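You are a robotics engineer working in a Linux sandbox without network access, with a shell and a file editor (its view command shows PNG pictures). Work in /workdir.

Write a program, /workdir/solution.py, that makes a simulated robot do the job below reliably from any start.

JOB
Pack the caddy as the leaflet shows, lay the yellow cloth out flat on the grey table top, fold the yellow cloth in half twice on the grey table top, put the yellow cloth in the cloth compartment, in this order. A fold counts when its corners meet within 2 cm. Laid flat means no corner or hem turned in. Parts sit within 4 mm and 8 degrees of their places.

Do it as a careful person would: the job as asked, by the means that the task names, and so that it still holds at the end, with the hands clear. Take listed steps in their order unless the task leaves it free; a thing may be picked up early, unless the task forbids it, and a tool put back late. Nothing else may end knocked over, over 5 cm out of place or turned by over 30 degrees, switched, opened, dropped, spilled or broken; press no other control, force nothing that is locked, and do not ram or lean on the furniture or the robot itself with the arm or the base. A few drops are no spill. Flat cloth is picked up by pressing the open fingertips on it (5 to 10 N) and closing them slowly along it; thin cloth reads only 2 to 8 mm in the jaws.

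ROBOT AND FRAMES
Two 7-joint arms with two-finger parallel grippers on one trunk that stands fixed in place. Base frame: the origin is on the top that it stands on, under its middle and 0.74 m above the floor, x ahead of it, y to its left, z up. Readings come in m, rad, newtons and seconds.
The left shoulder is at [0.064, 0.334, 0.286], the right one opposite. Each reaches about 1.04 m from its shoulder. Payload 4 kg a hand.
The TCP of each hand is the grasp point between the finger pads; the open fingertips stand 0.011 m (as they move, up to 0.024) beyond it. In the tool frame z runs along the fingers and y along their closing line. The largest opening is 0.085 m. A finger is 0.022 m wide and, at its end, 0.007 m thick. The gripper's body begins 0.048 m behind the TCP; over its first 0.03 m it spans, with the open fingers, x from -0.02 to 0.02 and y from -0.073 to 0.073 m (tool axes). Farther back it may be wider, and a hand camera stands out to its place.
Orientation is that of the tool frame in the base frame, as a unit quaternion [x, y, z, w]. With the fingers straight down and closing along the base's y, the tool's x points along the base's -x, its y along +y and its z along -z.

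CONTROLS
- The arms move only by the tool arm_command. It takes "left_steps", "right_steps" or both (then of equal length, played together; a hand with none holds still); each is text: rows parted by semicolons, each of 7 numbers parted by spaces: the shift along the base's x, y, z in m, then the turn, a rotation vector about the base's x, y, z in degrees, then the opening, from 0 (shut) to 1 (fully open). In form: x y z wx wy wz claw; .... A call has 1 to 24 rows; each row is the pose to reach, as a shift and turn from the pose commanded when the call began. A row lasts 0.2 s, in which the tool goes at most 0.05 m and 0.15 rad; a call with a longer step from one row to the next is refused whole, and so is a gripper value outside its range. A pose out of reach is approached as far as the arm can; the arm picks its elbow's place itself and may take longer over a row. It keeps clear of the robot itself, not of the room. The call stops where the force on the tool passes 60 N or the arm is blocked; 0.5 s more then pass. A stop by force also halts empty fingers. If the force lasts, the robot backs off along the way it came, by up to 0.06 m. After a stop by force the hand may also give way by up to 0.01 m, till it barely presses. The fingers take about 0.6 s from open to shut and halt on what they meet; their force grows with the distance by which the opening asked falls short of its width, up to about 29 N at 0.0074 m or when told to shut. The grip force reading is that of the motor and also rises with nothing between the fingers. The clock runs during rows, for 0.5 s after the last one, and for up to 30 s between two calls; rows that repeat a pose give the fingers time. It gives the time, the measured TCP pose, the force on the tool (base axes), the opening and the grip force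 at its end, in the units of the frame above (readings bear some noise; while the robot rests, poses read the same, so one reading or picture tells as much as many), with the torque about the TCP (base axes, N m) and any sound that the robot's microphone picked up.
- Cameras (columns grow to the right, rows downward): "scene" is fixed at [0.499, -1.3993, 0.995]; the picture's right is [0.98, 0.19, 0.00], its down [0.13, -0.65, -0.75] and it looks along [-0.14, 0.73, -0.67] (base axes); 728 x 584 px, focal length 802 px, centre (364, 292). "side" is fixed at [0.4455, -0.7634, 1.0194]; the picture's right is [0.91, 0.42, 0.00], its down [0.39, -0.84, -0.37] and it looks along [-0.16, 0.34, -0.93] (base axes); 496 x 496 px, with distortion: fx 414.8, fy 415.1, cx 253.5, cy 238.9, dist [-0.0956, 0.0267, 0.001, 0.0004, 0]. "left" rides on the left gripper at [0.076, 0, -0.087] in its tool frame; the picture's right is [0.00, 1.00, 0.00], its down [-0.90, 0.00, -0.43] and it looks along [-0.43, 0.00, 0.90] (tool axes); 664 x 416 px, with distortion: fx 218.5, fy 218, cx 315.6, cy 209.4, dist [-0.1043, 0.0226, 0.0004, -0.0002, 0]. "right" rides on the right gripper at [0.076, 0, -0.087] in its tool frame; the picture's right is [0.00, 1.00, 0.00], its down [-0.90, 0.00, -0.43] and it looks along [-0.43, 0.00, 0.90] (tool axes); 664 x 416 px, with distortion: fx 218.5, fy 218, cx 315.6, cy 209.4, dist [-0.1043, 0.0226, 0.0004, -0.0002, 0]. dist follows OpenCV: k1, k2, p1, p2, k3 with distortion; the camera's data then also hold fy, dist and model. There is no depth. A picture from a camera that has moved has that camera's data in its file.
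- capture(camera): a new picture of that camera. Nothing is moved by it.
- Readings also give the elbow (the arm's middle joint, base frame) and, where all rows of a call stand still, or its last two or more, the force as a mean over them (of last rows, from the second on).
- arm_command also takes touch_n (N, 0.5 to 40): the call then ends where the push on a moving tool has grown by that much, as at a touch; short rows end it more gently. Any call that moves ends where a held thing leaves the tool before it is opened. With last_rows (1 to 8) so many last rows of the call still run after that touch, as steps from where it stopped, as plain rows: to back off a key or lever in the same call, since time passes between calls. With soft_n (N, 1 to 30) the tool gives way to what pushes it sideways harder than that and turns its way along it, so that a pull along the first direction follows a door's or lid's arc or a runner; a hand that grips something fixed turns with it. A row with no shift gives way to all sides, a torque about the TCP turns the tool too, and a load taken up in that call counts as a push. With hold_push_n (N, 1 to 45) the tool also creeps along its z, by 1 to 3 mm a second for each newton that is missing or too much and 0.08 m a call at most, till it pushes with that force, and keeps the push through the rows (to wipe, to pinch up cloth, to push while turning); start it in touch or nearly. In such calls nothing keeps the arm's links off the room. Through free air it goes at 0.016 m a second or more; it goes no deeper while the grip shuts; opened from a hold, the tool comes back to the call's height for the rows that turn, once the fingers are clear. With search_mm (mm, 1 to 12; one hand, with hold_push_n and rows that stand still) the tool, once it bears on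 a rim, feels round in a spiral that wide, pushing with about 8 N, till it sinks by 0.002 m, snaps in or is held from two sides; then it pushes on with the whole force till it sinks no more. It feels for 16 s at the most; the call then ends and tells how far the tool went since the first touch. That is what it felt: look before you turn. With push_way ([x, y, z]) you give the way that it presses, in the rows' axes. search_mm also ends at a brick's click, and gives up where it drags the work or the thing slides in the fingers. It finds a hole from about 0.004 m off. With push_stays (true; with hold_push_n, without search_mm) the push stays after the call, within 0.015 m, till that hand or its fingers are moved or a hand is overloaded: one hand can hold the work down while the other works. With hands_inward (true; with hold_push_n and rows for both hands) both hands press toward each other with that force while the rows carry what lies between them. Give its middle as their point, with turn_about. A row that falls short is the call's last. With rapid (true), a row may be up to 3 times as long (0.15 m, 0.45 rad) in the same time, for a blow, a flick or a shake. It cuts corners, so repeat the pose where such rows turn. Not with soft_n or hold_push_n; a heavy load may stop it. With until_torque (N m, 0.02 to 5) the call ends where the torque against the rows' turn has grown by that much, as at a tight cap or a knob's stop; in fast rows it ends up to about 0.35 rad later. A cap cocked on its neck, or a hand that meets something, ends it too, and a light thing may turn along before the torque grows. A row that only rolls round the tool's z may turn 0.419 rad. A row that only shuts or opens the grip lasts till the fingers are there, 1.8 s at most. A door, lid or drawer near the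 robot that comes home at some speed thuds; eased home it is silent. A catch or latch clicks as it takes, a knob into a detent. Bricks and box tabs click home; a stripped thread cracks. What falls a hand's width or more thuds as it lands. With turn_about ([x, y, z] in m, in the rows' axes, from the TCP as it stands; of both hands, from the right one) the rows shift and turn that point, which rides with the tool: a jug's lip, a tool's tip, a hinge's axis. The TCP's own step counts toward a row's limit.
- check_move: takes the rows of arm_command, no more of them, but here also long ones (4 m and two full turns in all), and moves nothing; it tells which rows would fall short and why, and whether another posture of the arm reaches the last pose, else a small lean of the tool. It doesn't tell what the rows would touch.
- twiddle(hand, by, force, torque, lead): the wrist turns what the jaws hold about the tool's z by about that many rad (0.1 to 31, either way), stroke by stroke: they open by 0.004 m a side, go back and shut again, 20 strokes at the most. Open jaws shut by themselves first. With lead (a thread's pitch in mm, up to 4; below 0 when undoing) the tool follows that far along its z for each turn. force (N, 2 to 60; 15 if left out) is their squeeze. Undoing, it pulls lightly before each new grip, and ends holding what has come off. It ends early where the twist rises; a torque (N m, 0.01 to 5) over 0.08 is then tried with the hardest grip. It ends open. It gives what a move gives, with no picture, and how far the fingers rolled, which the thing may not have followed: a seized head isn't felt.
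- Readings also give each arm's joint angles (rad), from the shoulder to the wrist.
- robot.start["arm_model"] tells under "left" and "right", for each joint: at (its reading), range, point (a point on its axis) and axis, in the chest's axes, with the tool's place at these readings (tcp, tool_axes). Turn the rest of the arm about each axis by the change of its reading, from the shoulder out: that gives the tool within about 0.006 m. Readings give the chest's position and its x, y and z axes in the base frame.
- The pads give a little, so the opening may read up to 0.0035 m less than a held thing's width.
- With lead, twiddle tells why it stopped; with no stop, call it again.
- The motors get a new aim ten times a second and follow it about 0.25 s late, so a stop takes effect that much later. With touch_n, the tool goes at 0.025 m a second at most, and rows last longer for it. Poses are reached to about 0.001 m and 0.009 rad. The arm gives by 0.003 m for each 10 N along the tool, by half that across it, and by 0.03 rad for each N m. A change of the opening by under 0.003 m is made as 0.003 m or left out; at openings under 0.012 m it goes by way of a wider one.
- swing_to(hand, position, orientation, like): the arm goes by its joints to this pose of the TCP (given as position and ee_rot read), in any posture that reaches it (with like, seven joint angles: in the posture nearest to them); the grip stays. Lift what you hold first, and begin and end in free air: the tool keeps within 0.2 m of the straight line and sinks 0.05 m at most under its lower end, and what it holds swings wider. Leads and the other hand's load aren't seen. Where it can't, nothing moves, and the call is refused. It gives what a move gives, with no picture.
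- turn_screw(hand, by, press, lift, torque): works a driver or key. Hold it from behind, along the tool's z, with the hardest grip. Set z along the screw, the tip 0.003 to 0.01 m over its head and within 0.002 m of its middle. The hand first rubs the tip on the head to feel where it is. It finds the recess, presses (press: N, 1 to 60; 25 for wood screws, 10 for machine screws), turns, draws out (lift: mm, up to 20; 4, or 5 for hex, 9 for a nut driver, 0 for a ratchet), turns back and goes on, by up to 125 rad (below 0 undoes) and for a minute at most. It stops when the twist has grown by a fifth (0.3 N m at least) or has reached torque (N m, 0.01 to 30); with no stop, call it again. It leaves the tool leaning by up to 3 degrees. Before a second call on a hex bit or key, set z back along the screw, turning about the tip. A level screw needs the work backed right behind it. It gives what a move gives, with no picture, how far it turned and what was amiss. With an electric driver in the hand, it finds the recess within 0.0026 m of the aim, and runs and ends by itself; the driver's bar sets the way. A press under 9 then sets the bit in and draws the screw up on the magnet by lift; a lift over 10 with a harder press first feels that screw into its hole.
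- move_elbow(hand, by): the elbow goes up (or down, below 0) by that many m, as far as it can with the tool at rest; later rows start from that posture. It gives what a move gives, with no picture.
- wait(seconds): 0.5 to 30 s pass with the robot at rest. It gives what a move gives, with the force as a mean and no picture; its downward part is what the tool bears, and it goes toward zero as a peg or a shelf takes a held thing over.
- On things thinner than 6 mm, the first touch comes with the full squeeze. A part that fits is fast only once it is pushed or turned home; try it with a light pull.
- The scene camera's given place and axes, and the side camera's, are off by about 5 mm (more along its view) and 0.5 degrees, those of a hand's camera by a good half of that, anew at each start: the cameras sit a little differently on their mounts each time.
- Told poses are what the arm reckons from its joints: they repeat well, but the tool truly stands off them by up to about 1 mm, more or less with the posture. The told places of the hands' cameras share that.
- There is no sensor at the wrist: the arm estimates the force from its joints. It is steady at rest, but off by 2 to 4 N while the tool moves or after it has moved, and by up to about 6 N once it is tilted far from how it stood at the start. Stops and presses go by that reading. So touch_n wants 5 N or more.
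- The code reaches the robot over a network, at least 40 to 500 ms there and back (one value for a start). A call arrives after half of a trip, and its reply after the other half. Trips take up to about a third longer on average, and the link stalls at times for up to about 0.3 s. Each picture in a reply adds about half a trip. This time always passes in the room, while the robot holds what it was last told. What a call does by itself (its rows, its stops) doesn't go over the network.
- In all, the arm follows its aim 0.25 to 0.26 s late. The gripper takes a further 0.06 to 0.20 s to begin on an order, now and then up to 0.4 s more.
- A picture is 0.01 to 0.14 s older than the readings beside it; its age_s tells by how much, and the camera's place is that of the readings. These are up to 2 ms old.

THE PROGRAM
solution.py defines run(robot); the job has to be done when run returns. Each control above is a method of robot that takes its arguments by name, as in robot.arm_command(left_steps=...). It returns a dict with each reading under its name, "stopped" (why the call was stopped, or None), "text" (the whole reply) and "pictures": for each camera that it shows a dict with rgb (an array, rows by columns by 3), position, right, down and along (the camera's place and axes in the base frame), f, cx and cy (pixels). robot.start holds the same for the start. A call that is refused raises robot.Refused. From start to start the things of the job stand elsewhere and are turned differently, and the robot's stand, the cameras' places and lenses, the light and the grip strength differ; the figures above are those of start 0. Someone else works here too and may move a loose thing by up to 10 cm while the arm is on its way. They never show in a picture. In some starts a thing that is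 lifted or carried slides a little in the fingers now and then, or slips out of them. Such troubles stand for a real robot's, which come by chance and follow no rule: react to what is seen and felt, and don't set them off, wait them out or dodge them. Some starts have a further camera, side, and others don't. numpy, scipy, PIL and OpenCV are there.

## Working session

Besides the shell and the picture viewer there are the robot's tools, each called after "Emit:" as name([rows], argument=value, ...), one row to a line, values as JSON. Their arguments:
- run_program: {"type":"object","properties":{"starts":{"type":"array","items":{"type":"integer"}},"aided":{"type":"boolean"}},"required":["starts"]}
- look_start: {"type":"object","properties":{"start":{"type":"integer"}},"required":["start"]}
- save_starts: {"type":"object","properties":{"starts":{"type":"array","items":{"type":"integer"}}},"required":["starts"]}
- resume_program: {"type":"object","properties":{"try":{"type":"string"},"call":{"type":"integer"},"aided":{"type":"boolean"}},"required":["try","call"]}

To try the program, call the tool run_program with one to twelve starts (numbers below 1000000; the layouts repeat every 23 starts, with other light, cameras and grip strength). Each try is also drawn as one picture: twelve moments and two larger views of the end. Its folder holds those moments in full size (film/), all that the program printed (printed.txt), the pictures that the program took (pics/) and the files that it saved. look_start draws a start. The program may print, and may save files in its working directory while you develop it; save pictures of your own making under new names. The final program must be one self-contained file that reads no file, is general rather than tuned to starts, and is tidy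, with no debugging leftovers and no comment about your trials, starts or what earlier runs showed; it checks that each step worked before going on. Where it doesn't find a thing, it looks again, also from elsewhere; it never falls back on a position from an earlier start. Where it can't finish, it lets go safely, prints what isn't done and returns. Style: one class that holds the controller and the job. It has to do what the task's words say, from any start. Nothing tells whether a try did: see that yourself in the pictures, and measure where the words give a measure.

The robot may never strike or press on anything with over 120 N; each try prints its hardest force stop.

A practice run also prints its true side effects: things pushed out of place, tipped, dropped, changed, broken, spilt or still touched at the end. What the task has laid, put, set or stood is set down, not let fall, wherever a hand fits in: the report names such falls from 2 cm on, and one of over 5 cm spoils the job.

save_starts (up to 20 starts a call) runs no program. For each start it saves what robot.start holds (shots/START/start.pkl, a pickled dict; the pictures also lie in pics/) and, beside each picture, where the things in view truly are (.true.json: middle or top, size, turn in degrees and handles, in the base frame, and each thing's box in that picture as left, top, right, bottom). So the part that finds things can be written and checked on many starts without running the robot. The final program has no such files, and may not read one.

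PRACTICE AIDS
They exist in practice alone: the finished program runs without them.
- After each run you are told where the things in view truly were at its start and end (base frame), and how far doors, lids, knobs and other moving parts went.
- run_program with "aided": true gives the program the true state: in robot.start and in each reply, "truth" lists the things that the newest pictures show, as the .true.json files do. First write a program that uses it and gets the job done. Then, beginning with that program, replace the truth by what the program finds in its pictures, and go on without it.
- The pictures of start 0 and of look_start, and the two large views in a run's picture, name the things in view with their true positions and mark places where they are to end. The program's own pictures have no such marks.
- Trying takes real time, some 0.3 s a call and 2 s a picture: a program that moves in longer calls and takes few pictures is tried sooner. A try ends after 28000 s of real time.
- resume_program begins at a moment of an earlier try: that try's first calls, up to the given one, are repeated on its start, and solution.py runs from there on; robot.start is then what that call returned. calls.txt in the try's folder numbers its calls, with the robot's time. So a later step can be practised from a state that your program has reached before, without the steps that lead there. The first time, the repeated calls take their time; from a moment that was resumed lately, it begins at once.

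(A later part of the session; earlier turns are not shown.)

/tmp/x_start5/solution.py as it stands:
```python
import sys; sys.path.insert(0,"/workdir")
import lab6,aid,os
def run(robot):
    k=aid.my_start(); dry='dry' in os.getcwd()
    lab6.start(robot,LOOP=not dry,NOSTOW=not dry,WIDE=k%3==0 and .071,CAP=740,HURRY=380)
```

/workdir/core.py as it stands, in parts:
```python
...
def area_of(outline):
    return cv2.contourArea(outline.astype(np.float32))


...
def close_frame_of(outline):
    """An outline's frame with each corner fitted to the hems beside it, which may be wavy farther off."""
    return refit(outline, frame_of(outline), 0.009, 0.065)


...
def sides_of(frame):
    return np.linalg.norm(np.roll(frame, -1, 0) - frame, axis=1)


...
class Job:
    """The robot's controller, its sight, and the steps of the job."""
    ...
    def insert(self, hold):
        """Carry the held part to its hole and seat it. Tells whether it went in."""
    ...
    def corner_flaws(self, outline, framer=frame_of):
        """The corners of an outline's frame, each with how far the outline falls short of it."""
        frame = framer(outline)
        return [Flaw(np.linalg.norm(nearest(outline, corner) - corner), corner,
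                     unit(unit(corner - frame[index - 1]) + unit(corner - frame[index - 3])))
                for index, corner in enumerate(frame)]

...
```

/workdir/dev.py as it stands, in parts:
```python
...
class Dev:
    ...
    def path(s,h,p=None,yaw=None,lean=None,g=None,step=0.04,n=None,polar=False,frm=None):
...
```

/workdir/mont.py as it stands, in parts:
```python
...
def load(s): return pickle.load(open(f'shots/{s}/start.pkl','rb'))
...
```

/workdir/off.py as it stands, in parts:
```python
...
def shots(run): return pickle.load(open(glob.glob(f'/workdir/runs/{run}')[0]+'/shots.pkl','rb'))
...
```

```bash
cd /workdir; cat src/c_control.py; cat src/z_tail.py; cat build.py; cat lab9.py; cat solution.py
```

```text
class Unfinished(Exception):
    """A step of the job could not be done."""


class Job:
    """The robot's controller, its sight, and the steps of the job."""

    def __init__(self, robot):
        self.robot = robot
        self.state = robot.start
        self.begun = time.time()
        chest = np.array(robot.start["chest position"])
        self.shoulder = {}
        for hand in HANDS:
            points = robot.start["arm_model"][hand]["point"]
            self.shoulder[hand] = chest + [points[0][0], points[0][1], points[1][2]]
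        self.opening = {hand: min(robot.start[hand + "_width"], OPEN) for hand in HANDS}
        self.mount = {hand: np.zeros(6) for hand in HANDS}
        self.leaflet = None
        self.caddy = None
        self.parts = {}
        self.packed = []
        self.fallen = {}
        self.held = None
        self.cloth = None
        self.released = np.zeros((0, 2))
        self.loose = []     # for each fold, the direction of the side where its hems lie
        self.one_layer = 0.002      # what the jaws read on a pleat of one layer
        self.dice = np.random.default_rng(0)
        self.grey = {}

    # ---- Poses and clearance ----

    def bearing(self, hand, poses):
        """The direction from the shoulder to the wrist."""
        poses = np.asarray(poses)
        wrist = poses[..., :2] + HAND_LENGTH * poses[..., 4:6] - self.shoulder[hand][:2]
        return np.arctan2(wrist[..., 1], wrist[..., 0])

    def unwound(self, hand, poses):
        """The same poses with whole turns added, so that the first lies in the wrist's range."""
        poses = np.array(poses, float)
        first = poses.reshape(-1, 7)[0]
        poses[..., 3] -= 2 * np.pi * np.floor((first[3] - self.bearing(hand, first)) / (2 * np.pi))
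        return poses

    def pose(self, hand):
        turn = Rotation.from_quat(self.state[hand + "_ee_rot"])
        back = -turn.apply([0, 0, 1])
        lean = unit(back[:2]) * np.arctan2(np.hypot(back[0], back[1]), back[2])
        ahead = (Rotation.from_rotvec([lean[1], -lean[0], 0]) * turn).apply([-1, 0, 0])
        return self.unwound(
            hand, [*self.state[hand + "_position"], angle_of(ahead), *lean, self.opening[hand]])

    def elbows(self, hand, wrists):
        """Where the elbow is at its highest for each place of the wrist."""
        shoulder = self.shoulder[hand]
        span = np.linalg.norm(wrists - shoulder, axis=-1, keepdims=True)
        along = (wrists - shoulder) / span
        outward = UP - along * along[..., 2:]
        outward /= np.linalg.norm(outward, axis=-1, keepdims=True)
        foot = np.minimum((span ** 2 + UPPER_ARM ** 2 - FOREARM ** 2) / (2 * span), UPPER_ARM)
        return shoulder + along * foot + outward * np.sqrt(UPPER_ARM ** 2 - foot ** 2)

    def links(self, hand, angles):
        """Points on the joints' axes and the TCP, and the axes, at joint angles."""
        model = self.robot.start["arm_model"][hand]
        points, axes = np.array([*model["point"], model["tcp"]]), np.array(model["axis"])
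        for joint, angle in enumerate(angles - model["at"]):
            turn = Rotation.from_rotvec(axes[joint] * angle).as_matrix().T
            points[joint:] = points[joint] + (points[joint:] - points[joint]) @ turn
            axes[joint:] = axes[joint:] @ turn
        return points, axes

    def elbow_track(self, hand, poses):
        """Where the elbow will be along poses, as the arm follows them with the least motion of its joints."""
        angles, poses = np.array(self.state[hand + "_joint angles"]), np.r_[[self.pose(hand)], poses]
        turns = attitude(poses[1:]) * attitude(poses[:-1]).inv()
        track = []
        for step in np.c_[np.diff(poses[:, :3], axis=0), turns.as_rotvec()].tolist() + [np.zeros(6)]:
            points, axes = self.links(hand, angles)
            track.append(points[3])
            angles += np.linalg.pinv(np.c_[np.cross(axes, points[7] - points[:7]), axes].T, 0.01) @ step
        return self.state[hand + "_elbow"] + np.array(track[1:]) - track[0]

    def body(self, hand, poses):
        """Balls that cover the hand and the arm, elbow up: centres for each pose, radii, and the arm's span."""
        local = np.repeat(HAND_BALLS[None, :, :3], len(poses), 0)
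        local[..., 1] += poses[:, 6:7] * HAND_BALLS[:, 4]
        centres = poses[:, None, :3] + local @ attitude(poses).as_matrix().transpose(0, 2, 1)
        wrist = wrist_of(poses)
        elbow = self.elbows(hand, wrist)
        forearm = [wrist + (elbow - wrist) * share for share in (0.25, 0.5, 0.75, 1)]
        return (np.concatenate([centres, np.stack(forearm, 1)], 1), np.r_[HAND_BALLS[:, 3], 0.05, 0.05, 0.06, 0.08],
                np.linalg.norm(wrist - self.shoulder[hand], axis=1))

    def distance(self, points, skip=()):
        """How far points are from the robot's columns and from what stands on the table."""
        flat, height = points[..., :2], points[..., 2]

        def upright(gap, top):
            return np.where((gap > 0) & (height > top), np.hypot(gap, height - top),
                            np.maximum(gap, height - top))

        columns = [((0, 0), 0.052, 0.11), ((-0.03, 0), 0.04, 0.6)]
        columns += [(shoulder[:2], 0.05, 0.34) for shoulder in self.shoulder.values()]
        for name, foot, axis in self.parts_over_caddy((name, *stance) for name, stance in self.parts.items()):
            if name not in skip:
                part = PARTS[name]
                ends = foot + np.outer((0, 0.5, 1), axis) * part.height
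                top = ends[:, 2].max() + part.radius * np.hypot(*axis[:2])
                columns += [(end[:2], part.radius, top) for end in ends[:1 if abs(axis[2]) > 0.99 else 3]]
        gaps = [upright(np.linalg.norm(flat - middle, axis=-1) - radius, top)
                for middle, radius, top in columns]
        if self.caddy is not None and "caddy" not in skip:
            local = self.in_caddy(flat)
            gap = np.maximum(from_box(np.abs(local) - CADDY_SIZE[:2] / 2),
                             -from_box(np.abs(local - BAY_MIDDLE) - BAY_SIZE / 2))
            gaps.append(upright(gap, CADDY_SIZE[2]))
        if self.leaflet is not None:
            gaps.append(self.room_distance(points))
        return np.min(gaps, 0)

    def slack(self, hand, poses, skip=()):
        """For each pose the least margin, in m, to obstacles, to the reach and to the wrist's stop."""
        poses = np.atleast_2d(poses)
        centres, radii, span = self.body(hand, poses)
        clear = (self.distance(centres, skip) - radii).min(1)
        floor = (centres[:, 8:, 2] - radii[8:]).min(1)
        bearing, forearm = self.bearing(hand, poses), centres[:, -1] - centres[:, -2]
        outward, leans = heading(bearing), poses[:, 4:6].T
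        bend = np.arctan2(-(forearm[:, :2].T * outward).sum(0), forearm[:, 2]) + (leans * outward).sum(0)
        roll = (leans * across(outward)).sum(0) * bend / (bend ** 2 + 0.04)     # the forearm's, in leaning sideways
        twist = poses[:, 3] - bearing - np.pi
        twist = np.maximum(np.abs(twist) + 0.3, np.abs(twist - np.arctan(roll)) + 0.2)
        return np.min([clear, floor, span - 0.25, 0.73 - span, (np.pi - twist) * 0.15], 0)

    def apart(self, left, right):
        """The gap between the two arms, pose by pose."""
        a, a_radii, _ = self.body("left", np.atleast_2d(left))
        b, b_radii, _ = self.body("right", np.atleast_2d(right))
        gaps = np.linalg.norm(a[:, :, None] - b[:, None], axis=-1) - a_radii[:, None] - b_radii
        return gaps.min((1, 2))

    def margin(self, paths, skip=(), standing=None):
        """The least margin along the paths of one hand or both; a hand with none stands still."""
        both = {**(standing or {hand: self.pose(hand) for hand in HANDS}), **paths}
        return min(self.apart(both["left"], both["right"]).min(),
                   *(self.slack(hand, path, skip).min() for hand, path in paths.items()))

    # ---- Motion ----

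    def between(self, hand, start, goal, shares, swing):
        """Poses on the way to a goal: straight, or swinging round the shoulder."""
        poses = start + np.outer(shares, goal - start)
        if swing:
            a, b = start[:2] - self.shoulder[hand][:2], goal[:2] - self.shoulder[hand][:2]
            radius = np.interp(shares, (0, 1), (np.linalg.norm(a), np.linalg.norm(b)))
            angle = np.interp(shares, (0, 1), (angle_of(a), angle_of(b)))
            poses[:, :2] = self.shoulder[hand][:2] + (radius * heading(angle)).T
        return poses

    def rows(self, waypoints, step=ROW_SHIFT, swing=False, starts=None):
        """Cut the waypoints of one hand or both into rows that begin at the starts, or at the present poses."""
        at = starts or {hand: self.pose(hand) for hand in waypoints}
        paths = {hand: [] for hand in waypoints}
        for goals in zip(*(np.atleast_2d(points) for points in waypoints.values())):
            goals = dict(zip(waypoints, goals))
            count = 1
            for hand, goal in goals.items():
                poses = self.between(hand, at[hand], goal, np.linspace(0, 1, 9), swing)
                turns = attitude(poses[1:]) * attitude(poses[:-1]).inv()
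                count = max(count, 8 * np.linalg.norm(np.diff(poses[:, :3], axis=0), axis=1).max() / step,
                            8 * turns.magnitude().max() / ROW_TURN)
            shares = np.linspace(0, 1, int(np.ceil(count)) + 1)[1:]
            for hand, goal in goals.items():
                paths[hand].append(self.between(hand, at[hand], goal, shares, swing))
            at = goals
        return {hand: np.concatenate(legs) for hand, legs in paths.items()}

    def play(self, paths, **options):
        """Send rows to the arms. Tells whether they ran to their end."""
        done, count = 0, max(len(path) for path in paths.values())
        while done < count:
            chunk = np.array_split(np.arange(done, count), -((done - count) // ROWS_A_CALL))[0]
            if "left" in paths and "hold_push_n" not in options:
                chunk = chunk[:self.keep_elbow_off_wall(np.asarray(paths["left"])[chunk])]
                if not len(chunk):
                    return False
            done += len(chunk)
            steps = {}
            for hand, path in paths.items():
                poses = np.asarray(path)[chunk]
                turns = attitude(poses) * Rotation.from_quat(self.state[hand + "_ee_rot"]).inv()
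                table = np.c_[poses[:, :3] - self.state[hand + "_position"],
                              turns.as_rotvec(degrees=True), np.clip(poses[:, 6] / OPEN, 0, 1)]
                steps[hand + "_steps"] = "; ".join(
                    " ".join(f"{value:.5f}" for value in row) for row in table)
            try:
                self.state = self.robot.arm_command(**steps, **options)
            except self.robot.Refused:
                return False
            self.opening.update({hand: path[chunk[-1]][6] for hand, path in paths.items()})
            if self.state["stopped"]:
                return False
        return True

    def obstructed(self):
        return any(word in str(self.state.get("stopped")) for word in ("limit", "blocked"))

    def keep_elbow_off_wall(self, poses):
        """Raise the left elbow if it is about to swing near the wall. Tells how many poses it may follow."""
        def clear(gap):
            nearness = np.r_[[self.state["left_elbow"]], self.elbow_track("left", poses)][:, :2] @ heading(WALL[0])
            return np.r_[nearness[1:] < max(WALL[1] - gap, nearness[0] + 0.002), False].argmin()

        if clear(0.09) < min(len(poses), 4):
            self.raise_elbow("left")
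        return max(clear(0.09), min(clear(0.062), 2))

    def raise_elbow(self, hand):
        try:
            self.state = self.robot.move_elbow(hand=hand, by=0.2)
        except self.robot.Refused:
            pass

    def untwist(self, hand):
        """Bring an arm that has wound itself up back to its plain posture. The hand must be high and empty."""
        angles, pose = self.state[hand + "_joint angles"], self.pose(hand)
        if abs(angles[2]) < 0.5 or pose[2] < 0.33:
            return
        sense, bearing = (-1 if hand == "left" else 1), self.bearing(hand, pose)
        like = [sense * bearing, 0.1, 0, angles[3], 0, np.pi - 0.1 - angles[3], sense * (pose[3] - bearing - np.pi)]
        try:
            self.state = self.robot.swing_to(hand=hand, position=list(self.state[hand + "_position"]),
                                             orientation=list(self.state[hand + "_ee_rot"]),
                                             like=[float(angle) for angle in like])
        except self.robot.Refused:
            self.raise_elbow(hand)

    def move(self, waypoints, step=ROW_SHIFT, **options):
        return self.play(self.rows(waypoints, step), **options)

    def rise(self, hands, height):
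        """Go straight up till the TCP is at least this high."""
        poses = {hand: self.pose(hand) for hand in hands}
        low = {hand: raised(pose, height - pose[2]) for hand, pose in poses.items()
               if pose[2] < height - 0.003}
        return not low or self.move(low)

    def home(self, hand):
        """A pose beside the robot that leaves the cloth and the other arm free."""
        away = -0.6 if hand == "left" else -0.15
        place = self.shoulder[hand][:2] + 0.29 * heading(away)
        return self.unwound(hand, [*place, 0.36, away + 2.3, 0, 0, self.opening[hand]])

    def ways(self, starts, goals):
        """Waypoints that may take hands from their starts to their goals: plain ones, then ones drawn by lot."""
        def over(height, middle):
            ends = {hand: [raised(pose, max(height - pose[2], 0)) for pose in (starts[hand], goal)]
                    for hand, goal in goals.items()}
            return {hand: [start, *middle(hand, start, end), end, goals[hand]] for hand, (start, end) in ends.items()}

        def by_lot(hand, start, end):
            shares = np.sort(np.clip(self.dice.uniform(-0.5, 1.5, 2), 0, 1))
            spread = self.dice.random() * np.array([0.15, 0.15, 0, 0, 0.15, 0.15, 0])
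            return start + np.outer(shares, end - start) + self.dice.normal(0, spread, (2, 7))

        for height, first in itertools.product((0, 0.2, 0.28, 0.36), (None, *goals) if len(goals) == 2 else [None]):
            yield over(height, lambda hand, start, end: [end if hand == first else start] if first else []), True
        for count in range(300):
            yield over(self.dice.uniform(0.1, 0.4), by_lot), count % 3 == 0

    def route(self, starts, goals):
        """Rows through free air that take hands from their starts to their goals; None if no way is clear."""
        def margin(poses):
            return self.margin({hand: poses[hand] for hand in goals}, standing=starts)

        if margin(goals) < -0.003:
            return None
        needed = min(0.02, margin(starts), margin(goals)) - 0.003
        best = -np.inf, None
        for count, (waypoints, swing) in enumerate(self.ways(starts, goals)):
            paths = self.rows(waypoints, swing=swing, starts=starts)
            best = max(best, (margin(paths), paths), key=lambda way: way[0])
            if best[0] >= (needed if count < 60 else min(needed, 0.003)):
                break
        return best[1] if best[0] >= min(needed, 0) - 0.003 else None

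    def travel(self, goals, detour=True):
        """Take hands through free air to their goals, by way of their homes if need be."""
        goals = {hand: self.unwound(hand, goal) for hand, goal in goals.items()}
        for _ in range(2):
            paths = self.route({hand: self.pose(hand) for hand in HANDS}, goals)
            if paths is None:
                break
            played = self.play(paths)
            for hand in goals:
                if hand == "left" or self.held is None:
                    self.untwist(hand)
            if played and all(np.linalg.norm(self.pose(hand)[:3] - goal[:3]) < 0.01 for hand, goal in goals.items()):
                return True
            if self.held is not None and not self.holds():
                return False
        return detour and self.go_home() and self.travel(goals, False)

    def go_home(self):
        return any(all(self.travel({hand: self.home(hand) for hand in hands}, False) for hands in order)
                   for order in ([HANDS], [["right"], ["left"]], [["left"], ["right"]]))

    def width(self, hand):
        return self.state[hand + "_width"]


def run(robot):
    Job(robot).run()
import glob,sys
src=''.join(open(f).read() for f in sorted(glob.glob('/workdir/src/*.py')))
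open('/workdir/core.py','w').write(src)
if len(sys.argv)>1: open('/workdir/solution.py','w').write(src)
"""cloth cycles with truth, inset 18"""
from lab6 import *
import lab6,os
class L9(L):
    REAL=2900
    def see_cloth(s,*a,**k):
        if time.time()-s.begun>s.REAL-(200 if s.flat else 0) or s.state['time']>s.CAP: raise Unfinished('time cap')
        s.tag=f'S{s.n}'; o,v=Dev.see_cloth(s,*a,**k); s.shots[-1]['outline']=o; s.tag=''; s.shot=s.shots[-1]; s.n+=1
        if s.flat:
            f=s.flaws(o); g=s.corner_gap(o,close_frame_of) if f else 0; print(f" {area_of(o)/.285**2*100:.0f}"+(f"g{f[0].depth*1000:.0f}/{g*1000:.0f}" if f else ''),end='')
            if f and s.state['time']>s.HURRY and f[0].depth<.013 and g<.009 and not s.freeing: raise StopIteration(o)
        return o,v
    def choices(s,view,outline,stalls):
        R=Dev.choices(s,view,outline,stalls); C=s.C()[:,:2]
        def key(cs):
            d=[np.linalg.norm(C-c.point,axis=1) for c in cs]; ids=[x.argmin() for x in d]
            return not(len(cs)==2 and (ids[0]-ids[1])%2 and all(x.min()<.022 and np.sort(x)[1]>.04 for x in d))
        return R if stalls>1 or not s.AID else sorted(R,key=key)
    def pinch(s,poses,*a):
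        if s.folding: print(f"\n  o{max(p[6] for p in poses.values())*1000:.0f}{''.join(h[0] for h in poses)}",end='')
        return Dev.pinch(s,poses,*a)
    def pinch_middle(s,plan):
        s.plan=plan; C=s.C(); f=plan['forward']; s.near=[i for i in range(4) if (C[i,:2]-plan['frame'].mean(0))@f<0]
        s.open_side=s.loose and max(HANDS,key=lambda h:plan['paths'][h][0][:2]@s.loose[0])
        print(f"\nf{len(s.loose)+1}[{s.robot.n}]{s.state['time']:.0f}s m{plan['margin']*1000:.0f} p",*[f"{np.hypot(*plan['paths'][h][0][4:6]):.1f}" for h in HANDS],end='')
        s.folding=True; r=Dev.pinch_middle(s,plan); s.folding=False; print('' if r else ' MISS',end=''); return r
    def is_neat(s,o):
        r=Dev.is_neat(s,o); fr=close_frame_of(o); print(f' | S{s.n-1}',mm([sides_of(fr)]),f'{area_of(o)/area_of(fr):.2f} g',mm([[e.depth for e in s.corner_flaws(o)]]),'ok' if r else 'BAD',end='')
        return r or s.AID and (area_of(o)>.88*.285**2 if not s.loose else s.pairs()<16 if len(s.loose)==1 else s.worst()<35)
    def plan_spread(s,p,w,*a):
        r=Dev.plan_spread(s,p,w,*a)
        if a: s.cap('right','laid'); print(f" laid {s.worst():.0f} z",mm([s.C()[:,2]]),'wipe' if r else 'nowipe',end='')
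        return r
def start(robot,**k):
    d=L9(robot); vars(d).update(k)
    try: d.run()
    except Exception: traceback.print_exc()
    print(f" end {d.state['time']:.0f}s"); d.dump()
import sys; sys.path.insert(0,"/workdir")
import lab9,aid,os
def run(robot):
    k=aid.my_start(); dry='dry' in os.getcwd()
    lab9.start(robot,LOOP=not dry,CAP=1000,HURRY=200,PACK=k in(100,107),REAL=3000)
```

```bash
cd /workdir; ls -d tries/* 2>/dev/null | tail -15; ls; for d in $(ls -d */084* 2>/dev/null); do echo == $d; grep -v "^  o" $d/printed.txt | cut -c1-10 >/dev/null; done
```

```text
__pycache__
aid.py
build.py
ca.py
core.py
crop.py
dev.py
dry.py
dry_all.sh
dryrun.py
fake.py
fk.py
full.py
fv.py
hook3.py
hook5.py
hv.py
lab.py
lab2.py
lab3.py
lab4.py
lab5.py
lab6.py
lab7.py
lab8.py
lab9.py
m1.py
mont.py
off.py
pick.py
pics
pk.py
pv.py
q.bak
queue.txt
runs
shots
show.py
sol_batch.py
solution.py
src
src_bak_034
src_bak_035
src_bak_037
src_bak_041
src_bak_045
src_bak_061
src_bak_062
src_bak_063
src_bak_074
src_bak_075
src_bak_077
src_bak_080
src_bak_081
start0
sv.py
t1.py
t10.py
t11.py
t12.py
t13.py
t14.py
t15.py
t16.py
t17.py
t18.py
t19.py
t2.py
t20.py
t21.py
t22.py
t23.py
t24.py
t25.py
t26.py
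t27.py
t28.py
t3.py
t30.py
t31.py
t32.py
t33.py
t34.py
t35.py
t36.py
t37.py
t38.py
t39.py
t4.py
t40.py
t41.py
t42.py
t43.py
t5.py
t6.py
t7.py
t8.py
t9.py
top.py
v
== runs/084_start100
== runs/084_start101
== runs/084_start102
== runs/084_start103
== runs/084_start104
== runs/084_start105
== runs/084_start106
== runs/084_start107
== runs/084_start108
== runs/084_start109
== runs/084_start98
== runs/084_start99
```

```bash
cd /workdir; cat lab6.py; cat src/b_geom.py | sed -n 1,193p
```

```text
"""cloth cycles with truth, mid-line folds"""
from aid import *
import core
def mm(x): return ' '.join(','.join(str(int(round(v*1000))) for v in np.atleast_1d(r)) for r in x)
class L(Dev):
    n=0; CAP=900; flat=False; PACK=False; LOOP=True; AID=True; HURRY=520; OPS=None; LEANS=(.3,.3); NOSTOW=False
    def C(s): return np.array(s.truth['yellow cloth']['own_corners'])
    def worst(s): C=s.C(); return np.linalg.norm(C[:,None,:2]-C[:,:2],axis=2).max()*1000
    def pairs(s): C=s.C()[:,:2]; return (np.linalg.norm(C[:,None]-C,axis=2)+np.eye(4)).min(1).max()*1000
    def see_cloth(s,*a,**k):
        if s.state['time']>s.CAP+(0 if s.flat else 60): raise Unfinished('time cap')
        s.tag=f'S{s.n}'; o,v=Dev.see_cloth(s,*a,**k); s.shots[-1]['outline']=o; s.tag=''; s.shot=s.shots[-1]; s.n+=1
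        if s.flat:
            f=s.flaws(o); print(f" {area_of(o)/.285**2*100:.0f}"+(f"g{f[0].depth*1000:.0f}" if f else ''),end='')
            if f and s.state['time']>s.HURRY and f[0].depth<.02 and not s.freeing: raise StopIteration(o)
        return o,v
    freeing=False
    def free_corner(s,o):
        print(f' [S{s.n-1}',end=''); s.freeing=True; r=Dev.free_corner(s,o); s.freeing=False; print(']',end=''); return r
    def pack(s):
        if s.PACK: Dev.pack(s); print(f"packed {s.state['time']:.0f}s",[n[:5] for n in s.fallen],end='')
    def flatten(s):
        s.flat=True
        try: o=Dev.flatten(s)
        except StopIteration as e: o=e.args[0]; print(' HURRY',end='')
        s.flat=False; C=s.C()
        print(f"\nflat[{s.robot.n}] S{s.n-1} sides",mm(sides_of(C[:,:2])),'z',mm(C[:,2]),end=''); return o
    def spread(s,*a):
        print('s',end=''); Dev.spread(s,*a)
    def pull_taut(s,o,p):
        r=Dev.pull_taut(s,o,p)
        if r: print(f"{'X' if np.linalg.norm(p[-1].spot[1]-p[-1].spot[0])>.285 else 'P'}",end='')
        return r
    def slide(s,fr,sh,*a): print('>' if s.flat else f' >{np.degrees(sh[2]):.0f}',end=''); Dev.slide(s,fr,sh,*a)
    def air(s,plan):
        s.shot['grips']=list(plan['grips'].values()); print('Z' if plan['ending'] is DOUBLED_BACK else 'aA'[len(plan['grips'])-1],end=''); return Dev.air(s,plan)
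    def lay(s,plan):
        r=Dev.lay(s,plan)
        if not r: print('!',end='')
        return r
    def fold(s,o):
        return Dev.fold(s,o)
    folding=False; WIDE=False
    def pinch_middle(s,plan,hands,op):
        wide=[h for h in hands if h==s.open_side and s.WIDE and op==.039 and not s.wided]
        if not wide: return Dev.pinch_middle(s,plan,hands,op)
        s.wided=True; Dev.pinch_middle(s,plan,[h for h in hands if h not in wide],op); Dev.pinch_middle(s,plan,wide,s.WIDE)
    def unfold(s):
        if s.loose: print('\nunfold',end='')
        s.flat=s.freeing=True; Dev.unfold(s); s.flat=s.freeing=False; print(';',end='')
    def pinch(s,poses,*a):
        if s.folding: print(f" o{max(p[6] for p in poses.values())*1000:.0f}",end='')
        r=Dev.pinch(s,poses,*a)
        if s.folding: print('='+mm([[s.width(h)*10 for h in poses]]),end='')
        return r
    def raise_middle(s,plan):
        s.wided=False; s.plan=plan; C=s.C(); f=plan['forward']; s.near=[i for i in range(4) if (C[i,:2]-plan['frame'].mean(0))@f<0]; s.C0=C
        s.open_side=s.loose and max(HANDS,key=lambda h:plan['paths'][h][0][:2]@s.loose[0])
        print(f"\nf{len(s.loose)+1}[{s.robot.n}]{s.state['time']:.0f}s m{plan['margin']*1000:.0f} p",*[f"{np.hypot(*plan['paths'][h][0][4:6]):.1f}" for h in HANDS],end='')
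        s.folding=True; r=Dev.raise_middle(s,plan); s.folding=False; print('' if r else ' MISS',end=''); return r
    def halves(s,hand,f):
        s.tag='low'; x=Dev.halves(s,hand,f); s.tag=''; C=s.C(); tip=tip_of(s.pose(hand))[:2]
        mine=[i for i in range(4) if abs((C[i,:2]-tip)@across(f))<.07]
        print(f" {hand[0]}{'*'*(hand==s.open_side)} w{s.width(hand)*1e4:.0f} h",mm([x]),' t',mm([sorted((C[mine,:2]-tip)@f)]),sep='',end='')
        return x
    def offsets(s):
        C=s.C(); f=s.plan['forward']; far=[i for i in range(4) if i not in s.near]
        if len(s.loose)==1:
            R=[]
            for i in far:
                j=min(s.near,key=lambda j:np.linalg.norm(C[i]-C[j])); e=(C[i]-C[j])[:2]; out=across(f)*np.sign((C[j]-C.mean(0))[:2]@across(f))
                R.append((e@f,e@out,C[i,2]-C[j,2]))
            return mm(R)
        E=C[:,:2]-C[:,:2].mean(0); R=np.c_[E@f,E@s.loose[0],C[:,2]]
        return mm(R[np.argsort(R[:,2])])+f' max {s.worst():.0f}'
    def follow(s,plan,part,step):
        if part==slice(2,None) and 'frame' in plan:
            Dev.follow(s,plan,slice(2,3),step); s.cap('scene' if 0 else 'right','hang'); C=s.C()
            print('\n  hang w',mm([[s.width(h)*10 for h in HANDS]]),' z',mm([C[:,2]]),sep='',end=''); part=slice(3,None)
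        return Dev.follow(s,plan,part,step)
    def sweep_down(s,plan):
        r=Dev.sweep_down(s,plan); s.cap('right','free'); print(' |',s.offsets(),'' if r else 'LOST',end=''); return r
    def has_size(s,o,within=0.):
        r=Dev.has_size(s,o,within); fr=close_frame_of(o); print(f' | S{s.n-1}',mm([sides_of(fr)]),f'{area_of(o)/area_of(fr):.2f}','ok' if r else 'BAD',end='')
        if within: print(f' max {s.worst():.0f}',end='')
        return r or s.AID and not within and (area_of(o)>.88*.285**2 if not s.loose else (s.pairs() if len(s.loose)==1 else s.worst())<24)
    def stow(s,o):
        if s.NOSTOW: return False
        print(f'\nstow[{s.robot.n}]',end=''); r=Dev.stow(s,o); C=s.C()
        print(' K',mm(np.c_[s.in_caddy(C[:,:2])-BAY_MIDDLE,C[:,2]]),f'max {s.worst():.0f}','DONE' if r else 'redo'); return r
    def put_cloth_away(s):
        Dev.put_cloth_away(s)
        while s.LOOP: Dev.put_cloth_away(s)
def start(robot,**k):
    d=L(robot); vars(d).update(k)
    try: d.run()
    except Exception: traceback.print_exc()
    print(f" end {d.state['time']:.0f}s"); d.dump()


def unit(vector):
    return np.asarray(vector, float) / max(np.linalg.norm(vector), 1e-9)


def heading(angle):
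    return np.array([np.cos(angle), np.sin(angle)])


def angle_of(vector):
    return np.arctan2(vector[1], vector[0])


def across(vector):
    return np.array([-vector[1], vector[0]])


def raised(pose, height):
    return pose + np.array([0, 0, height, 0, 0, 0, 0])


def from_above(poses):
    """Poses with one more at each end, at which the hand hovers over them."""
    poses = np.concatenate([poses[:1], poses, poses[-1:]])
    poses[[0, -1], ..., 2] = np.maximum(poses[[0, -1], ..., 2], HOVER)
    return poses


def leaned(pose, lean):
    """A pose leaned a little more, about its fingertips."""
    return pose + np.r_[TIP * lean, 0, 0, lean, 0]


def attitude(poses):
    """The tool's rotation at one pose or many."""
    yaw, lean_x, lean_y = np.moveaxis(np.asarray(poses)[..., 3:6], -1, 0)
    zero = np.zeros_like(yaw)
    lean = Rotation.from_rotvec(np.stack([-lean_y, lean_x, zero], -1))
    return lean * Rotation.from_quat(np.stack([-np.sin(yaw / 2), np.cos(yaw / 2), zero, zero], -1))


def tip_reach(opening):
    """How far the fingertips stand beyond the TCP; they swing on links as they open."""
    link = 0.0571
    return TIP - link * (1 - np.sqrt(1 - (opening / 2 / link - 0.094) ** 2))


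def tip_pose(point, yaw, lean=(0, 0), opening=0.0):
    """The pose that puts the lowest edge of the fingertips at a point's height, over it."""
    pose = np.array([*point, yaw, *lean, opening], float)
    turn = attitude(pose).as_matrix()
    pose[:3] -= turn[:, 2] * tip_reach(opening)
    pose[2] += abs(turn[2, 0]) * FINGER_WIDTH / 2 + abs(turn[2, 1]) * opening / 2
    return pose


def opened(pose, opening):
    """A pose with another opening and the fingertips as far down as before."""
    return np.r_[tip_of(pose) - attitude(pose).apply([0, 0, tip_reach(opening)]), pose[3:6], opening]


def tip_of(pose):
    return pose[:3] + attitude(pose).apply([0, 0, tip_reach(pose[6])])


def wrist_of(poses):
    return poses[..., :3] - attitude(poses).apply([0, 0, HAND_LENGTH])


def level(points, height):
    """Points on the table, set at a height."""
    points = np.asarray(points, float)
    return np.concatenate([points, np.full((*points.shape[:-1], 1), height)], -1)


def circle(count):
    return heading(np.linspace(0, 2 * np.pi, count, endpoint=False)).T


def placed(frame, points):
    """Points given in a frame (x, y, yaw), on the table."""
    axis = heading(frame[2])
    return frame[:2] + np.asarray(points) @ np.array([axis, across(axis)])


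def moved(points, shift):
    """Points shifted by x and y and turned about their middle."""
    return placed(np.r_[points.mean(0), 0] + shift, points - points.mean(0))


def from_box(beyond):
    """The signed distance from a box, given how far a point is beyond each pair of its sides."""
    return np.linalg.norm(np.maximum(beyond, 0), axis=-1) + np.minimum(beyond.max(-1), 0)


def evenly(loop, spacing):
    """Evenly spaced points round a closed line, anticlockwise."""
    loop = np.r_[loop, loop[:1]][::1 if cv2.contourArea(loop.astype(np.float32), True) > 0 else -1]
    way = np.r_[0, np.cumsum(np.linalg.norm(np.diff(loop, axis=0), axis=1))]
    return np.stack([np.interp(np.arange(0, way[-1], spacing), way, values) for values in loop.T], 1)


def area_of(outline):
    return cv2.contourArea(outline.astype(np.float32))


def middle_of(outline):
    moments = cv2.moments(1000 * outline.astype(np.float32))
    return np.array([moments["m10"], moments["m01"]]) / moments["m00"] / 1000


def corners_of(outline):
    """The corners that point out of an outline with points 2 mm apart."""
    def angle(ahead, behind):
        return (angle_of(behind) - angle_of(ahead)) % (2 * np.pi)

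    angles = angle((np.roll(outline, -12, 0) - outline).T, (np.roll(outline, 12, 0) - outline).T)
    corners = []
    for index in np.flatnonzero((angles == ndimage.minimum_filter1d(angles, 21, mode="wrap")) & (angles < 2.4)):
        edges, lengths = [], []
        for way in (1, -1):
            leg = outline[(index + way * np.arange(3, 220)) % len(outline)]
            edges.append(unit(leg[22] - leg[0]))
            count = 5
            while count < len(leg) and np.abs(
                    (leg[:count] - leg[0]) @ across(unit(leg[count] - leg[0]))).max() < 0.008:
                count += 2
            lengths.append(np.linalg.norm(leg[count - 2] - outline[index]))
        corners.append(Corner(outline[index], np.array(edges), np.array(lengths), angle(*edges)))
    return corners


def refit(outline, frame, band, reach):
    """Move a frame's corners to where an outline's sides meet, as they run within a band and a reach of each corner."""
    corners = []
    for index, corner in enumerate(frame):
        normals, offsets = [], []
        for other in frame[[index - 1, index - 3]]:
            way = unit(other - corner)
            along, aside = (outline - corner) @ way, (outline - corner) @ across(way)
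            near = (np.abs(aside) < band) & (along > 0.014) & (along < reach) & ((other - outline) @ way > 0.014)
            slope, offset = np.polyfit(along[near], aside[near], 1) if near.sum() > 15 else (0, 0)
            normals.append(across(way) - slope * way)
            offsets.append(offset)
        corners.append(corner + np.linalg.lstsq(normals, offsets, rcond=None)[0])
    return np.array(corners)


def frame_of(outline):
    """The four points, anticlockwise, in which the straight parts of a nearly rectangular outline's sides meet."""
    frame = cv2.boxPoints(cv2.minAreaRect(1000 * outline.astype(np.float32))) / 1000.0
    frame = frame[::1 if cv2.contourArea(frame, True) > 0 else -1].astype(float)
    for band in (0.02, 0.008, 0.005):
        frame = refit(outline, frame, band, np.inf)
    return frame


def close_frame_of(outline):
    """An outline's frame with each corner fitted to the hems beside it, which may be wavy farther off."""
    return refit(outline, frame_of(outline), 0.009, 0.065)


def square_near(frame):
    """The corners of a square of the cloth's size that lie nearest to a frame's."""
    middle, quarters = frame.mean(0), np.arange(4) * np.pi / 2
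    yaw = angle_of(heading(angle_of((frame - middle).T) - quarters).sum(1))
    return middle + heading(yaw + quarters).T * SEEN_SIDE / np.sqrt(2)


def sides_of(frame):
    return np.linalg.norm(np.roll(frame, -1, 0) - frame, axis=1)


def nearest(outline, point):
    return outline[np.linalg.norm(outline - point, axis=1).argmin()]


def climb(score, start, steps, halvings):
    """Pattern search for the parameters with the highest score, and that score."""
    best, value = np.array(start, float), score(np.array(start, float))
    moves = np.concatenate([np.diag(steps), -np.diag(steps)])
    for _ in range(halvings):
        for _ in range(12):
            before = value
            for move in moves:
                trial = score(best + move)
                if trial > value:
                    best, value = best + move, trial
            if value == before:
                break
        moves /= 2
    return best, value
```

```bash
cd /workdir; for s in 98 99 100 101 102 103 104 105 106 107 108 109; do echo "== $s"; grep -A40 -E "^f2" runs/084_start$s/printed.txt | grep -E "^f2|hang|stow" | cut -c1-260 | awk 'BEGIN{p=0} /^f2/{p=1;print;next} /hang/{if(p)print;p=0;next} {print}'; done
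```

```text
== 98
f2[284]644s m5 p 0.1 0.2
  hang w31,19 z19,23,22,36 | -4,7,1 17,-8,1 -6,3,2 -6,-1,8 max 26  | S20 146,145,148,144 0.99 g 2,6,4,4 ok
stow[302] laid 5 z 16,17,22,7 wipes K 69,71,10 65,73,10 66,73,14 68,73,7 max 5 DONE
f2[429]974s m5 p 0.1 0.2
  o39l l* w105 h124,123 t-123,-121,117,127 r w28 h114,122 t MISSNot done: lay out, fold and stow the cloth (time cap).
== 99
f2[129]293s m7 p 0.2 0.1
  hang w19,19 z17,24,26,28 | 3,-6,-2 3,8,-11  | S19 292,147,291,142 0.98 g 7,2,1,9 ok
f2[315]676s m5 p 0.2 0.1
unfold 46A 93g60/63; 93g61/63> 92g62/61s 92g65/63 [S25Z 64sNot done: lay out, fold and stow the cloth (time cap).
== 100
f2[252]522s m6 p 0.2 0.1
  hang w32,27 z17,30,30,19 | -4,5,1 -4,3,1 -1,5,1 8,-13,3 max 22  | S9 146,145,145,148 0.99 g 3,2,3,6 ok
stow[270] laid 15 z 14,16,14,7 wipes K -64,90,7 -64,87,8 -66,88,8 -63,91,7 max 4 DONE
unfold 51A 43ANot done: lay out, fold and stow the cloth (time cap).
== 101
f2[309]693s m6 p 0.1 0.2
unfold 47A 45A 51A; 50A 53ANot done: lay out, fold and stow the cloth (time cap).
== 102
f2[126]325s m3 p 0.1 0.2
  hang w26,17 z17,37,34,18 | 11,6,2 7,5,4 -8,-2,9 -10,-9,11 max 26  | S10 156,138,148,138 1.02 g 12,3,6,4 BAD
stow[164] laid 21 z 33,7,23,35 wipes >7 K 79,62,13 67,44,7 67,80,8 79,61,13 max 35 DONE
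== 103
f2[257]599s m0 p 0.1 0.1
  hang w24,28 z19,22,41,28 | -11,-3,1 -2,-5,1 23,14,1 -10,-6,13 max 38  | S17 147,158,151,146 1.00 g 4,21,3,4 BAD
== 104
f2[325]774s m7 p 0.3 0.0
unfold 49A 95g22/11; 94g22/11> 94g14/11P 96g11/12s 96g11/11sNot done: lay out, fold and stow the cloth (time cap).
== 105
f2[91]216s m3 p 0.2 0.1
  hang w35,29 z34,21,18,19 | 16,3,1 -8,4,1 -2,-12,1 -5,4,2 max 24  | S6 142,148,146,144 0.99 g 1,0,3,3 ok
stow[109] laid 29 z 12,16,12,10 wipes >12 K 52,69,10 63,92,8 64,93,7 54,69,7 max 27 DONE
f2[375]850s m7 p 0.1 0.2
  hang w32,29 z38,19,18,31 | -1,-1,1 9,14,5 -1,-5,5 -7,-8,8 max 27  | S26 148,143,147,155 1.00 g 17,4,3,8 BAD
stow[393] laid 13 z 31,19,12,7 wipes K -83,73,13 -70,82,14 -69,72,10 -70,74,7 max 16 DONE
unfold 27aNot done: lay out, fold and stow the cloth (time cap).
== 106
== 107
f2[331]626s m4 p 0.0 0.3
  hang w27,27 z20,48,37,21 | -15,-1,1 41,-14,1 -17,4,2 -9,11,18 max 60  | S11 137,146,143,157 1.03 g 12,6,6,8 BAD
flat[495] S21 sides 275 274 282 278 z 8 11 3 1 >56Not done: lay out, fold and stow the cloth (time cap).
== 108
f2[189]438s m7 p 0.1 0.2
  hang w24,27 z18,45,75,42 | 25,-12,1 -26,1,3 -11,-9,6 11,20,9 max 52  | S13 152,148,137,155 1.02 g 29,10,9,6 BAD
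flat[441] S29 sides 268 275 283 282 z 4 15 5 2 >17 >-4Not done: lay out, fold and stow the cloth (time cap).
== 109
f2[309]744s m6 p 0.1 0.3
  hang w32,19 z22,26,24,37 | 15,-13,1 -5,-12,2 -5,5,5 -5,20,6 max 43  | S22 139,147,140,156 1.05 g 9,3,7,9 BAD
unfold 27a 31; 31A 55ANot done: lay out, fold and stow the cloth (time cap).
```

```bash
cd /workdir; sed -n 60,135p src_bak_080/i_fold.py; grep -n "FOLD_OPEN" -B1 -A1 src_bak_080/a_head.py; sed -n 48,75p src_bak_081/i_fold.py; for s in 98 99 100 101 102 103 104 105 107 108 109; do echo "== $s"; awk '/^f2/{p=1} /^(stow|unfold|flat|f1)/{p=0} p' runs/084_start$s/printed.txt | grep -v hang | sed -E 's/ t-?[0-9,-]*//g' | cut -c1-150; done
```

```text
        yaws = dict.fromkeys(HANDS, np.full(len(SWEEP), angle_of(across(forward))))
        openings = dict.fromkeys(HANDS, max(FOLD_OPENINGS))
        worth, margin, paths, hands = max(((*self.plan_hands(
            dict(zip(hands, lines)), yaws, openings, steady=True, leans=np.outer(FOLD_LEAN * SWEEP[:, 2], forward)), hands)
            for hands in (HANDS, HANDS[::-1])), key=lambda plan: plan[0])
        return {"worth": worth, "margin": margin, "paths": paths, "frame": frame, "forward": forward,
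                "sides": dict(zip(hands, sides)), "inset": inset, "gathered": {}}

    def halves(self, hand, forward):
        """How far the cloth reaches on the table behind and ahead of a hand that has raised its middle."""
        along, aside = np.arange(-0.17, 0.1701, 0.001), np.arange(-0.02, 0.0201, 0.002)
        spots = tip_of(self.pose(hand))[:2] + along[:, None, None] * forward + aside[:, None] * across(forward)
        view = self.look(hand)
        covered = along[np.sum(self.sample(view, self.evidence(view, "yellow"), level(spots, 0.002)) > 0, 1) > 3]
        return -covered.min(initial=0), covered.max(initial=0)

    def pinch_middle(self, plan, hands, opening):
        """Pinch ends of the cloth's middle line.

        Where two hems lie on each other and the jaws read as for one, the pleat is let stand and gathered higher.
        """
        def pinch(some, opening):
            self.pinch({hand: opened(plan["paths"][hand][0], opening) for hand in some}, dict.fromkeys(some, np.zeros(2)), HANDS)

        pinch(hands, opening)
        plan["gathered"].update(dict.fromkeys(hands, opening))
        if not self.loose:
            self.one_layer = min(self.width(hand) for hand in hands) if self.grips_hold(hands) else self.one_layer
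        for hand in hands:
            if self.loose and plan["sides"][hand][1] @ self.loose[0] < 0 and self.width(hand) < self.one_layer + 0.00015:
                self.move({hand: raised(self.pose(hand), 0.003)})
                self.let_go([hand], FOLD_OPENINGS[0])
                pinch([hand], FOLD_OPENINGS[0])
                plan["gathered"][hand] += FOLD_OPENINGS[0] - 0.008

    def raise_middle(self, plan):
        """Pinch the ends of the cloth's middle line and raise them, till all layers come along in even halves.

        A pleat that stays wide in the jaws lets the lower layer slip. Tells whether the hands hold the cloth well.
        """
        forward, paths, hands = plan["forward"], plan["paths"], HANDS
        for hand, (middle, inward) in plan["sides"].items():
            inset = CREASE_INSET if self.loose and inward @ self.loose[0] > 0 else HEM_INSET
            bend = np.clip((nearest(self.cloth, middle) - middle) @ inward, -0.01, 0.01)
            paths[hand][:, :2] += (inset - plan["inset"] + bend) * inward
        for opening in FOLD_OPENINGS:
            self.pinch_middle(plan, hands, opening)
            self.follow(plan, slice(1, 2), 0.02)
            faults = {}
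            for hand in hands:
                behind, ahead = self.halves(hand, forward)
                if not 0.0006 < self.width(hand) < 0.006 or abs(ahead - behind) > 0.02:
                    faults[hand] = np.clip((ahead - behind) / 4, -0.006, 0.006)
            if not faults:
                return True
            self.move({hand: raised(path[1], 0.004 - SWEEP[1, 1]) for hand, path in paths.items()}, 0.02)
            hands = list(faults)
            self.let_go(hands, opening, dict.fromkeys(hands, np.zeros(2)))
            for hand, shift in faults.items():
                paths[hand][:, :2] += shift * forward
        hands = [hand for hand in HANDS if hand not in hands]
        if hands:
            self.let_go(hands, FOLD_OPENINGS[0], dict.fromkeys(hands, np.zeros(2)))
        return False

    def sweep_down(self, plan):
        """Lift the cloth till its halves hang side by side, and lay them down. Tells whether the grips held."""
        forward, slant = plan["forward"], np.arccos(np.minimum(SWEEP[2:, 1] / 0.11, 1))
        for hand, path in plan["paths"].items():    # a hand with more cloth in its jaws keeps nearer to the hems
            more = (plan["gathered"][hand] - FOLD_OPENINGS[0]) / 2
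            path[2:, :3] -= more * np.c_[np.outer(np.sin(slant), forward), np.cos(slant)]
        held = self.follow(plan, slice(2, None), 0.02) and self.grips_hold(HANDS)
        self.move({hand: [self.pose(hand) + np.r_[ahead * forward, up, 0, 0, 0, gap] for ahead, up, gap in (
            (0.005, 0, 0.01), (0.013, 0.002, 0.028), (0.023, 0.005, 0.05), (0.023, 0.005, 0.05), (0.036, 0.016, 0.05),
            (0.05, 0.035, 0.05))] for hand in HANDS})
        self.cloth = (plan["frame"].mean(0) + forward * CLOTH_SIDE / 4)[None]
86-FLAT_WITHIN = 0.0095                    # a corner that is turned in falls shorter than this
87:FOLD_OPENINGS = (0.039, 0.039, 0.045, 0.033, 0.071)     # for a pinch on the middle line and its repeats
88-HEM_INSET, CREASE_INSET, FOLD_LEAN = 0.0105, 0.018, 0.3

    def plan_fold(self, frame):
        """A plan to lift the cloth by the line between a frame's first two corners and the others, and to lay it down doubled.

        The first fold leaves a ledge of the lower layer showing; in the second a tilted hand pinches that ledge, so
        that both layers rise together. Leaning the hands as they sweep keeps the upper half from sliding past the lower.
        """
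        ends = np.array([frame[[0, 3]].mean(0), frame[[1, 2]].mean(0)])
        forward, line = unit(frame[2:].sum(0) - frame[:2].sum(0)), unit(ends[1] - ends[0])
        ends -= FOLD_BIASES[len(self.loose)] * forward
        insets, tilts = np.full(2, HEM_INSET), np.zeros((2, 2))
        if self.loose:
            hems = int(line @ self.loose[0] > 0)
            ends[1 - hems] += forward * ((ends[hems] - ends[1 - hems]) @ forward) / 2
            insets[[hems, 1 - hems]], tilts[hems] = (LEDGE_INSET, CREASE_INSET), LEDGE_TILT * unit(ends[hems] - ends[1 - hems])
        sides, slack = list(zip(ends, (line, -line))), 0.002 * (SWEEP[:, 1] > 0.1).cumsum().clip(0, 1)
        lines = [np.c_[end + np.outer(inset - slack, inward) + np.outer(SWEEP[:, 0], forward), SWEEP[:, 1]]
                 for (end, inward), inset in zip(sides, insets)]
        yaws = dict.fromkeys(HANDS, np.full(len(SWEEP), angle_of(across(forward))))
        worth, margin, paths, hands = max(((*self.plan_hands(
            dict(zip(hands, lines)), yaws, dict.fromkeys(HANDS, max(FOLD_OPENINGS)), tilts=dict(zip(hands, tilts)),
            steady=True, leans=np.outer(FOLD_LEAN * SWEEP[:, 2], forward)), hands)
            for hands in (HANDS, HANDS[::-1])), key=lambda plan: plan[0])
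        return {"worth": worth, "margin": margin, "paths": paths, "frame": frame, "forward": forward,
                "sides": dict(zip(hands, sides)), "gathered": {}}

    def halves(self, hand, forward):
        """How far the cloth reaches on the table behind and ahead of a hand that has raised its middle."""
== 98
f2[284]644s m5 p 0.1 0.2
  o39lr l* w31 h127,129 r w19 h129,129
f2[429]974s m5 p 0.1 0.2
  o39lr l* w19 h130,132 r w19 h134,116
  o39rl l* w19 h122,129 r w28 h114,124
  o36l l* w19 h126,128 r w28 h115,123
  o42l l* w96 h127,124 r w28 h114,122
  o39l l* w105 h124,123 r w28 h114,122 MISSNot done: lay out, fold and stowhe cloth (time cap).
 end 1062s
== 99
f2[129]293s m7 p 0.2 0.1
  o39lr l w27 h123,131 r* w19 h132,129
  o39r l w27 h124,141 r* w19 h127,128
  o36lr l w27 h123,135 r* w19 h125,128
  o42r l w27 h123,142 r* w19 h127,123
  o39lr l w27 h123,144 r* w19 h129,125 MISS | S8 273,142,283,144 0.99 g 2,10,6,5 BAD
f2[315]676s m5 p 0.2 0.1
  o39lr l w19 h128,135 r* w19 h134,135
  o39r l w19 h127,136 r* w19 h134,129
  o36r l w19 h129,135 r* w19 h129,127
  o42r l w19 h129,137 r* w19 h123,128
  o39r l w19 h129,147 r* w19 h126,122 MISS | S20 254,145,272,138 1.01 g 2,10,7,18 BAD
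== 100
f2[252]522s m6 p 0.2 0.1
  o39lr l* w32 h0,0 r w27 h137,127
== 101
f2[309]693s m6 p 0.1 0.2
  o39lr l* w20 h132,131 r w20 h168,136
  o39rl l* w20 h126,124 r w27 h138,140
  o36l l* w20 h124,128 r w27 h136,138
  o42l l* w105 h123,121 r w27 h134,143
  o39l l* w105 h123,121 r w27 h133,145 MISS | S24 271,143,269,144 0.99 g 11,7,1,8 BAD
== 102
f2[126]325s m3 p 0.1 0.2
  o39lr l* w20 h138,142 r w17 h152,145
  o39l l* w20 h129,129 r w17 h144,146
  o36l l* w26 h129,130 r w17 h144,148
== 103
f2[257]599s m0 p 0.1 0.1
  o39lr l w24 h122,129 r* w20 h136,129
  o39r l w24 h121,134 r* w20 h135,130
  o36rl l w24 h120,129 r* w20 h133,131
  o42r l w24 h119,132 r* w28 h122,131
== 104
f2[325]774s m7 p 0.3 0.0
  o39lr l w30 h155,119 r* w19 h132,139
  o39rl l w30 h137,147 r* w19 h130,135
  o36r l w30 h138,147 r* w19 h129,126
  o42r l w30 h139,146 r* w19 h129,124
  o39r l w30 h140,147 r* w96 h127,126 MISS | S24 260,145,279,138 1.05 g 3,3,21,3 BAD
== 105
f2[91]216s m3 p 0.2 0.1
  o39lr l* w35 h125,131 r w29 h130,133
f2[375]850s m7 p 0.1 0.2
  o39lr l w32 h135,131 r* w32 h130,136
== 107
f2[331]626s m4 p 0.0 0.3
  o39lr l w27 h132,123 r* w20 h128,129
  o39r l w27 h129,128 r* w27 h126,128
== 108
f2[189]438s m7 p 0.1 0.2
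  o39lr l w24 h136,122 r* w24 h124,125
  o39rl l w24 h134,128 r* w20 h125,123
  o36r l w24 h136,133 r* w24 h121,124
  o42r l w24 h136,134 r* w20 h119,124
  o39r l w24 h135,134 r* w27 h118,124
== 109
f2[309]744s m6 p 0.1 0.3
  o39lr l* w32 h130,129 r w16 h131,111
  o39r l* w32 h130,126 r w24 h126,109
  o36r l* w32 h130,115 r w19 h119,111
```

```bash
cd /workdir; cat > /tmp/a.py <<'E'
import sys,pickle,glob,re; sys.path.insert(0,'/workdir')
from core import *
j=Job.__new__(Job)
for s in (98,100,102,105):
    S=pickle.load(open(f'/workdir/runs/084_start{s}/shots.pkl','rb'))
    if isinstance(S,dict): print(S.keys()); S=S.get('shots',S)
    for sh in S:
        if 'outline' in sh:
            o=sh['outline']; a=area_of(o)/.285**2
            if a<.32:
                fr=close_frame_of(o); print(s,sh.get('tag'),np.round(sides_of(fr)*1000),round(area_of(o)/area_of(fr),2),[round(e.depth*1000) for e in j.corner_flaws(o)])
E
python3 /tmp/a.py
```

```text
98 S0 [243.  83. 215.  64.] 1.0 [12, 13, 3, 5]
98 S20 [146. 145. 148. 144.] 0.99 [2, 6, 4, 4]
98 S21 [145. 142. 143. 147.] 0.99 [6, 3, 1, 6]
98 S22 [144. 143. 143. 147.] 0.99 [6, 3, 2, 6]
100 S0 [222.  54. 241.  70.] 1.07 [14, 14, 2, 12]
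100 S9 [146. 145. 145. 148.] 0.99 [3, 2, 3, 6]
100 S10 [149. 148. 149. 142.] 0.98 [2, 4, 4, 2]
100 S11 [148. 147. 149. 143.] 0.98 [3, 3, 4, 2]
100 S14 [378. 106. 214. 213.] 0.7 [110, 4, 6, 9]
100 S15 [106. 258. 141. 323.] 0.75 [4, 7, 30, 75]
102 S0 [205.  94. 240.  97.] 0.83 [33, 21, 4, 23]
102 S10 [156. 138. 148. 138.] 1.02 [12, 3, 6, 4]
102 S11 [136. 156. 150. 140.] 1.01 [2, 9, 12, 6]
102 S12 [138. 157. 149. 144.] 0.98 [1, 9, 12, 2]
102 S13 [138. 157. 148. 143.] 0.99 [1, 9, 13, 3]
105 S0 [217.  80. 238.  57.] 1.08 [19, 18, 2, 18]
105 S6 [142. 148. 146. 144.] 0.99 [1, 0, 3, 3]
105 S7 [153. 156. 157.  73.] 1.02 [6, 6, 15, 1]
105 S8 [153. 155. 145.  93.] 0.98 [7, 5, 11, 13]
105 S9 [153. 156. 146.  92.] 0.99 [7, 6, 11, 12]
105 S10 [136. 273.  62. 322.] 0.75 [12, 23, 5, 23]
105 S11 [266. 106. 350. 115.] 0.87 [16, 2, 54, 30]
105 S26 [148. 143. 147. 155.] 1.0 [17, 4, 3, 8]
105 S27 [145. 145. 162. 152.] 0.98 [3, 3, 11, 7]
105 S28 [145. 145. 162. 153.] 0.98 [3, 3, 11, 7]
```

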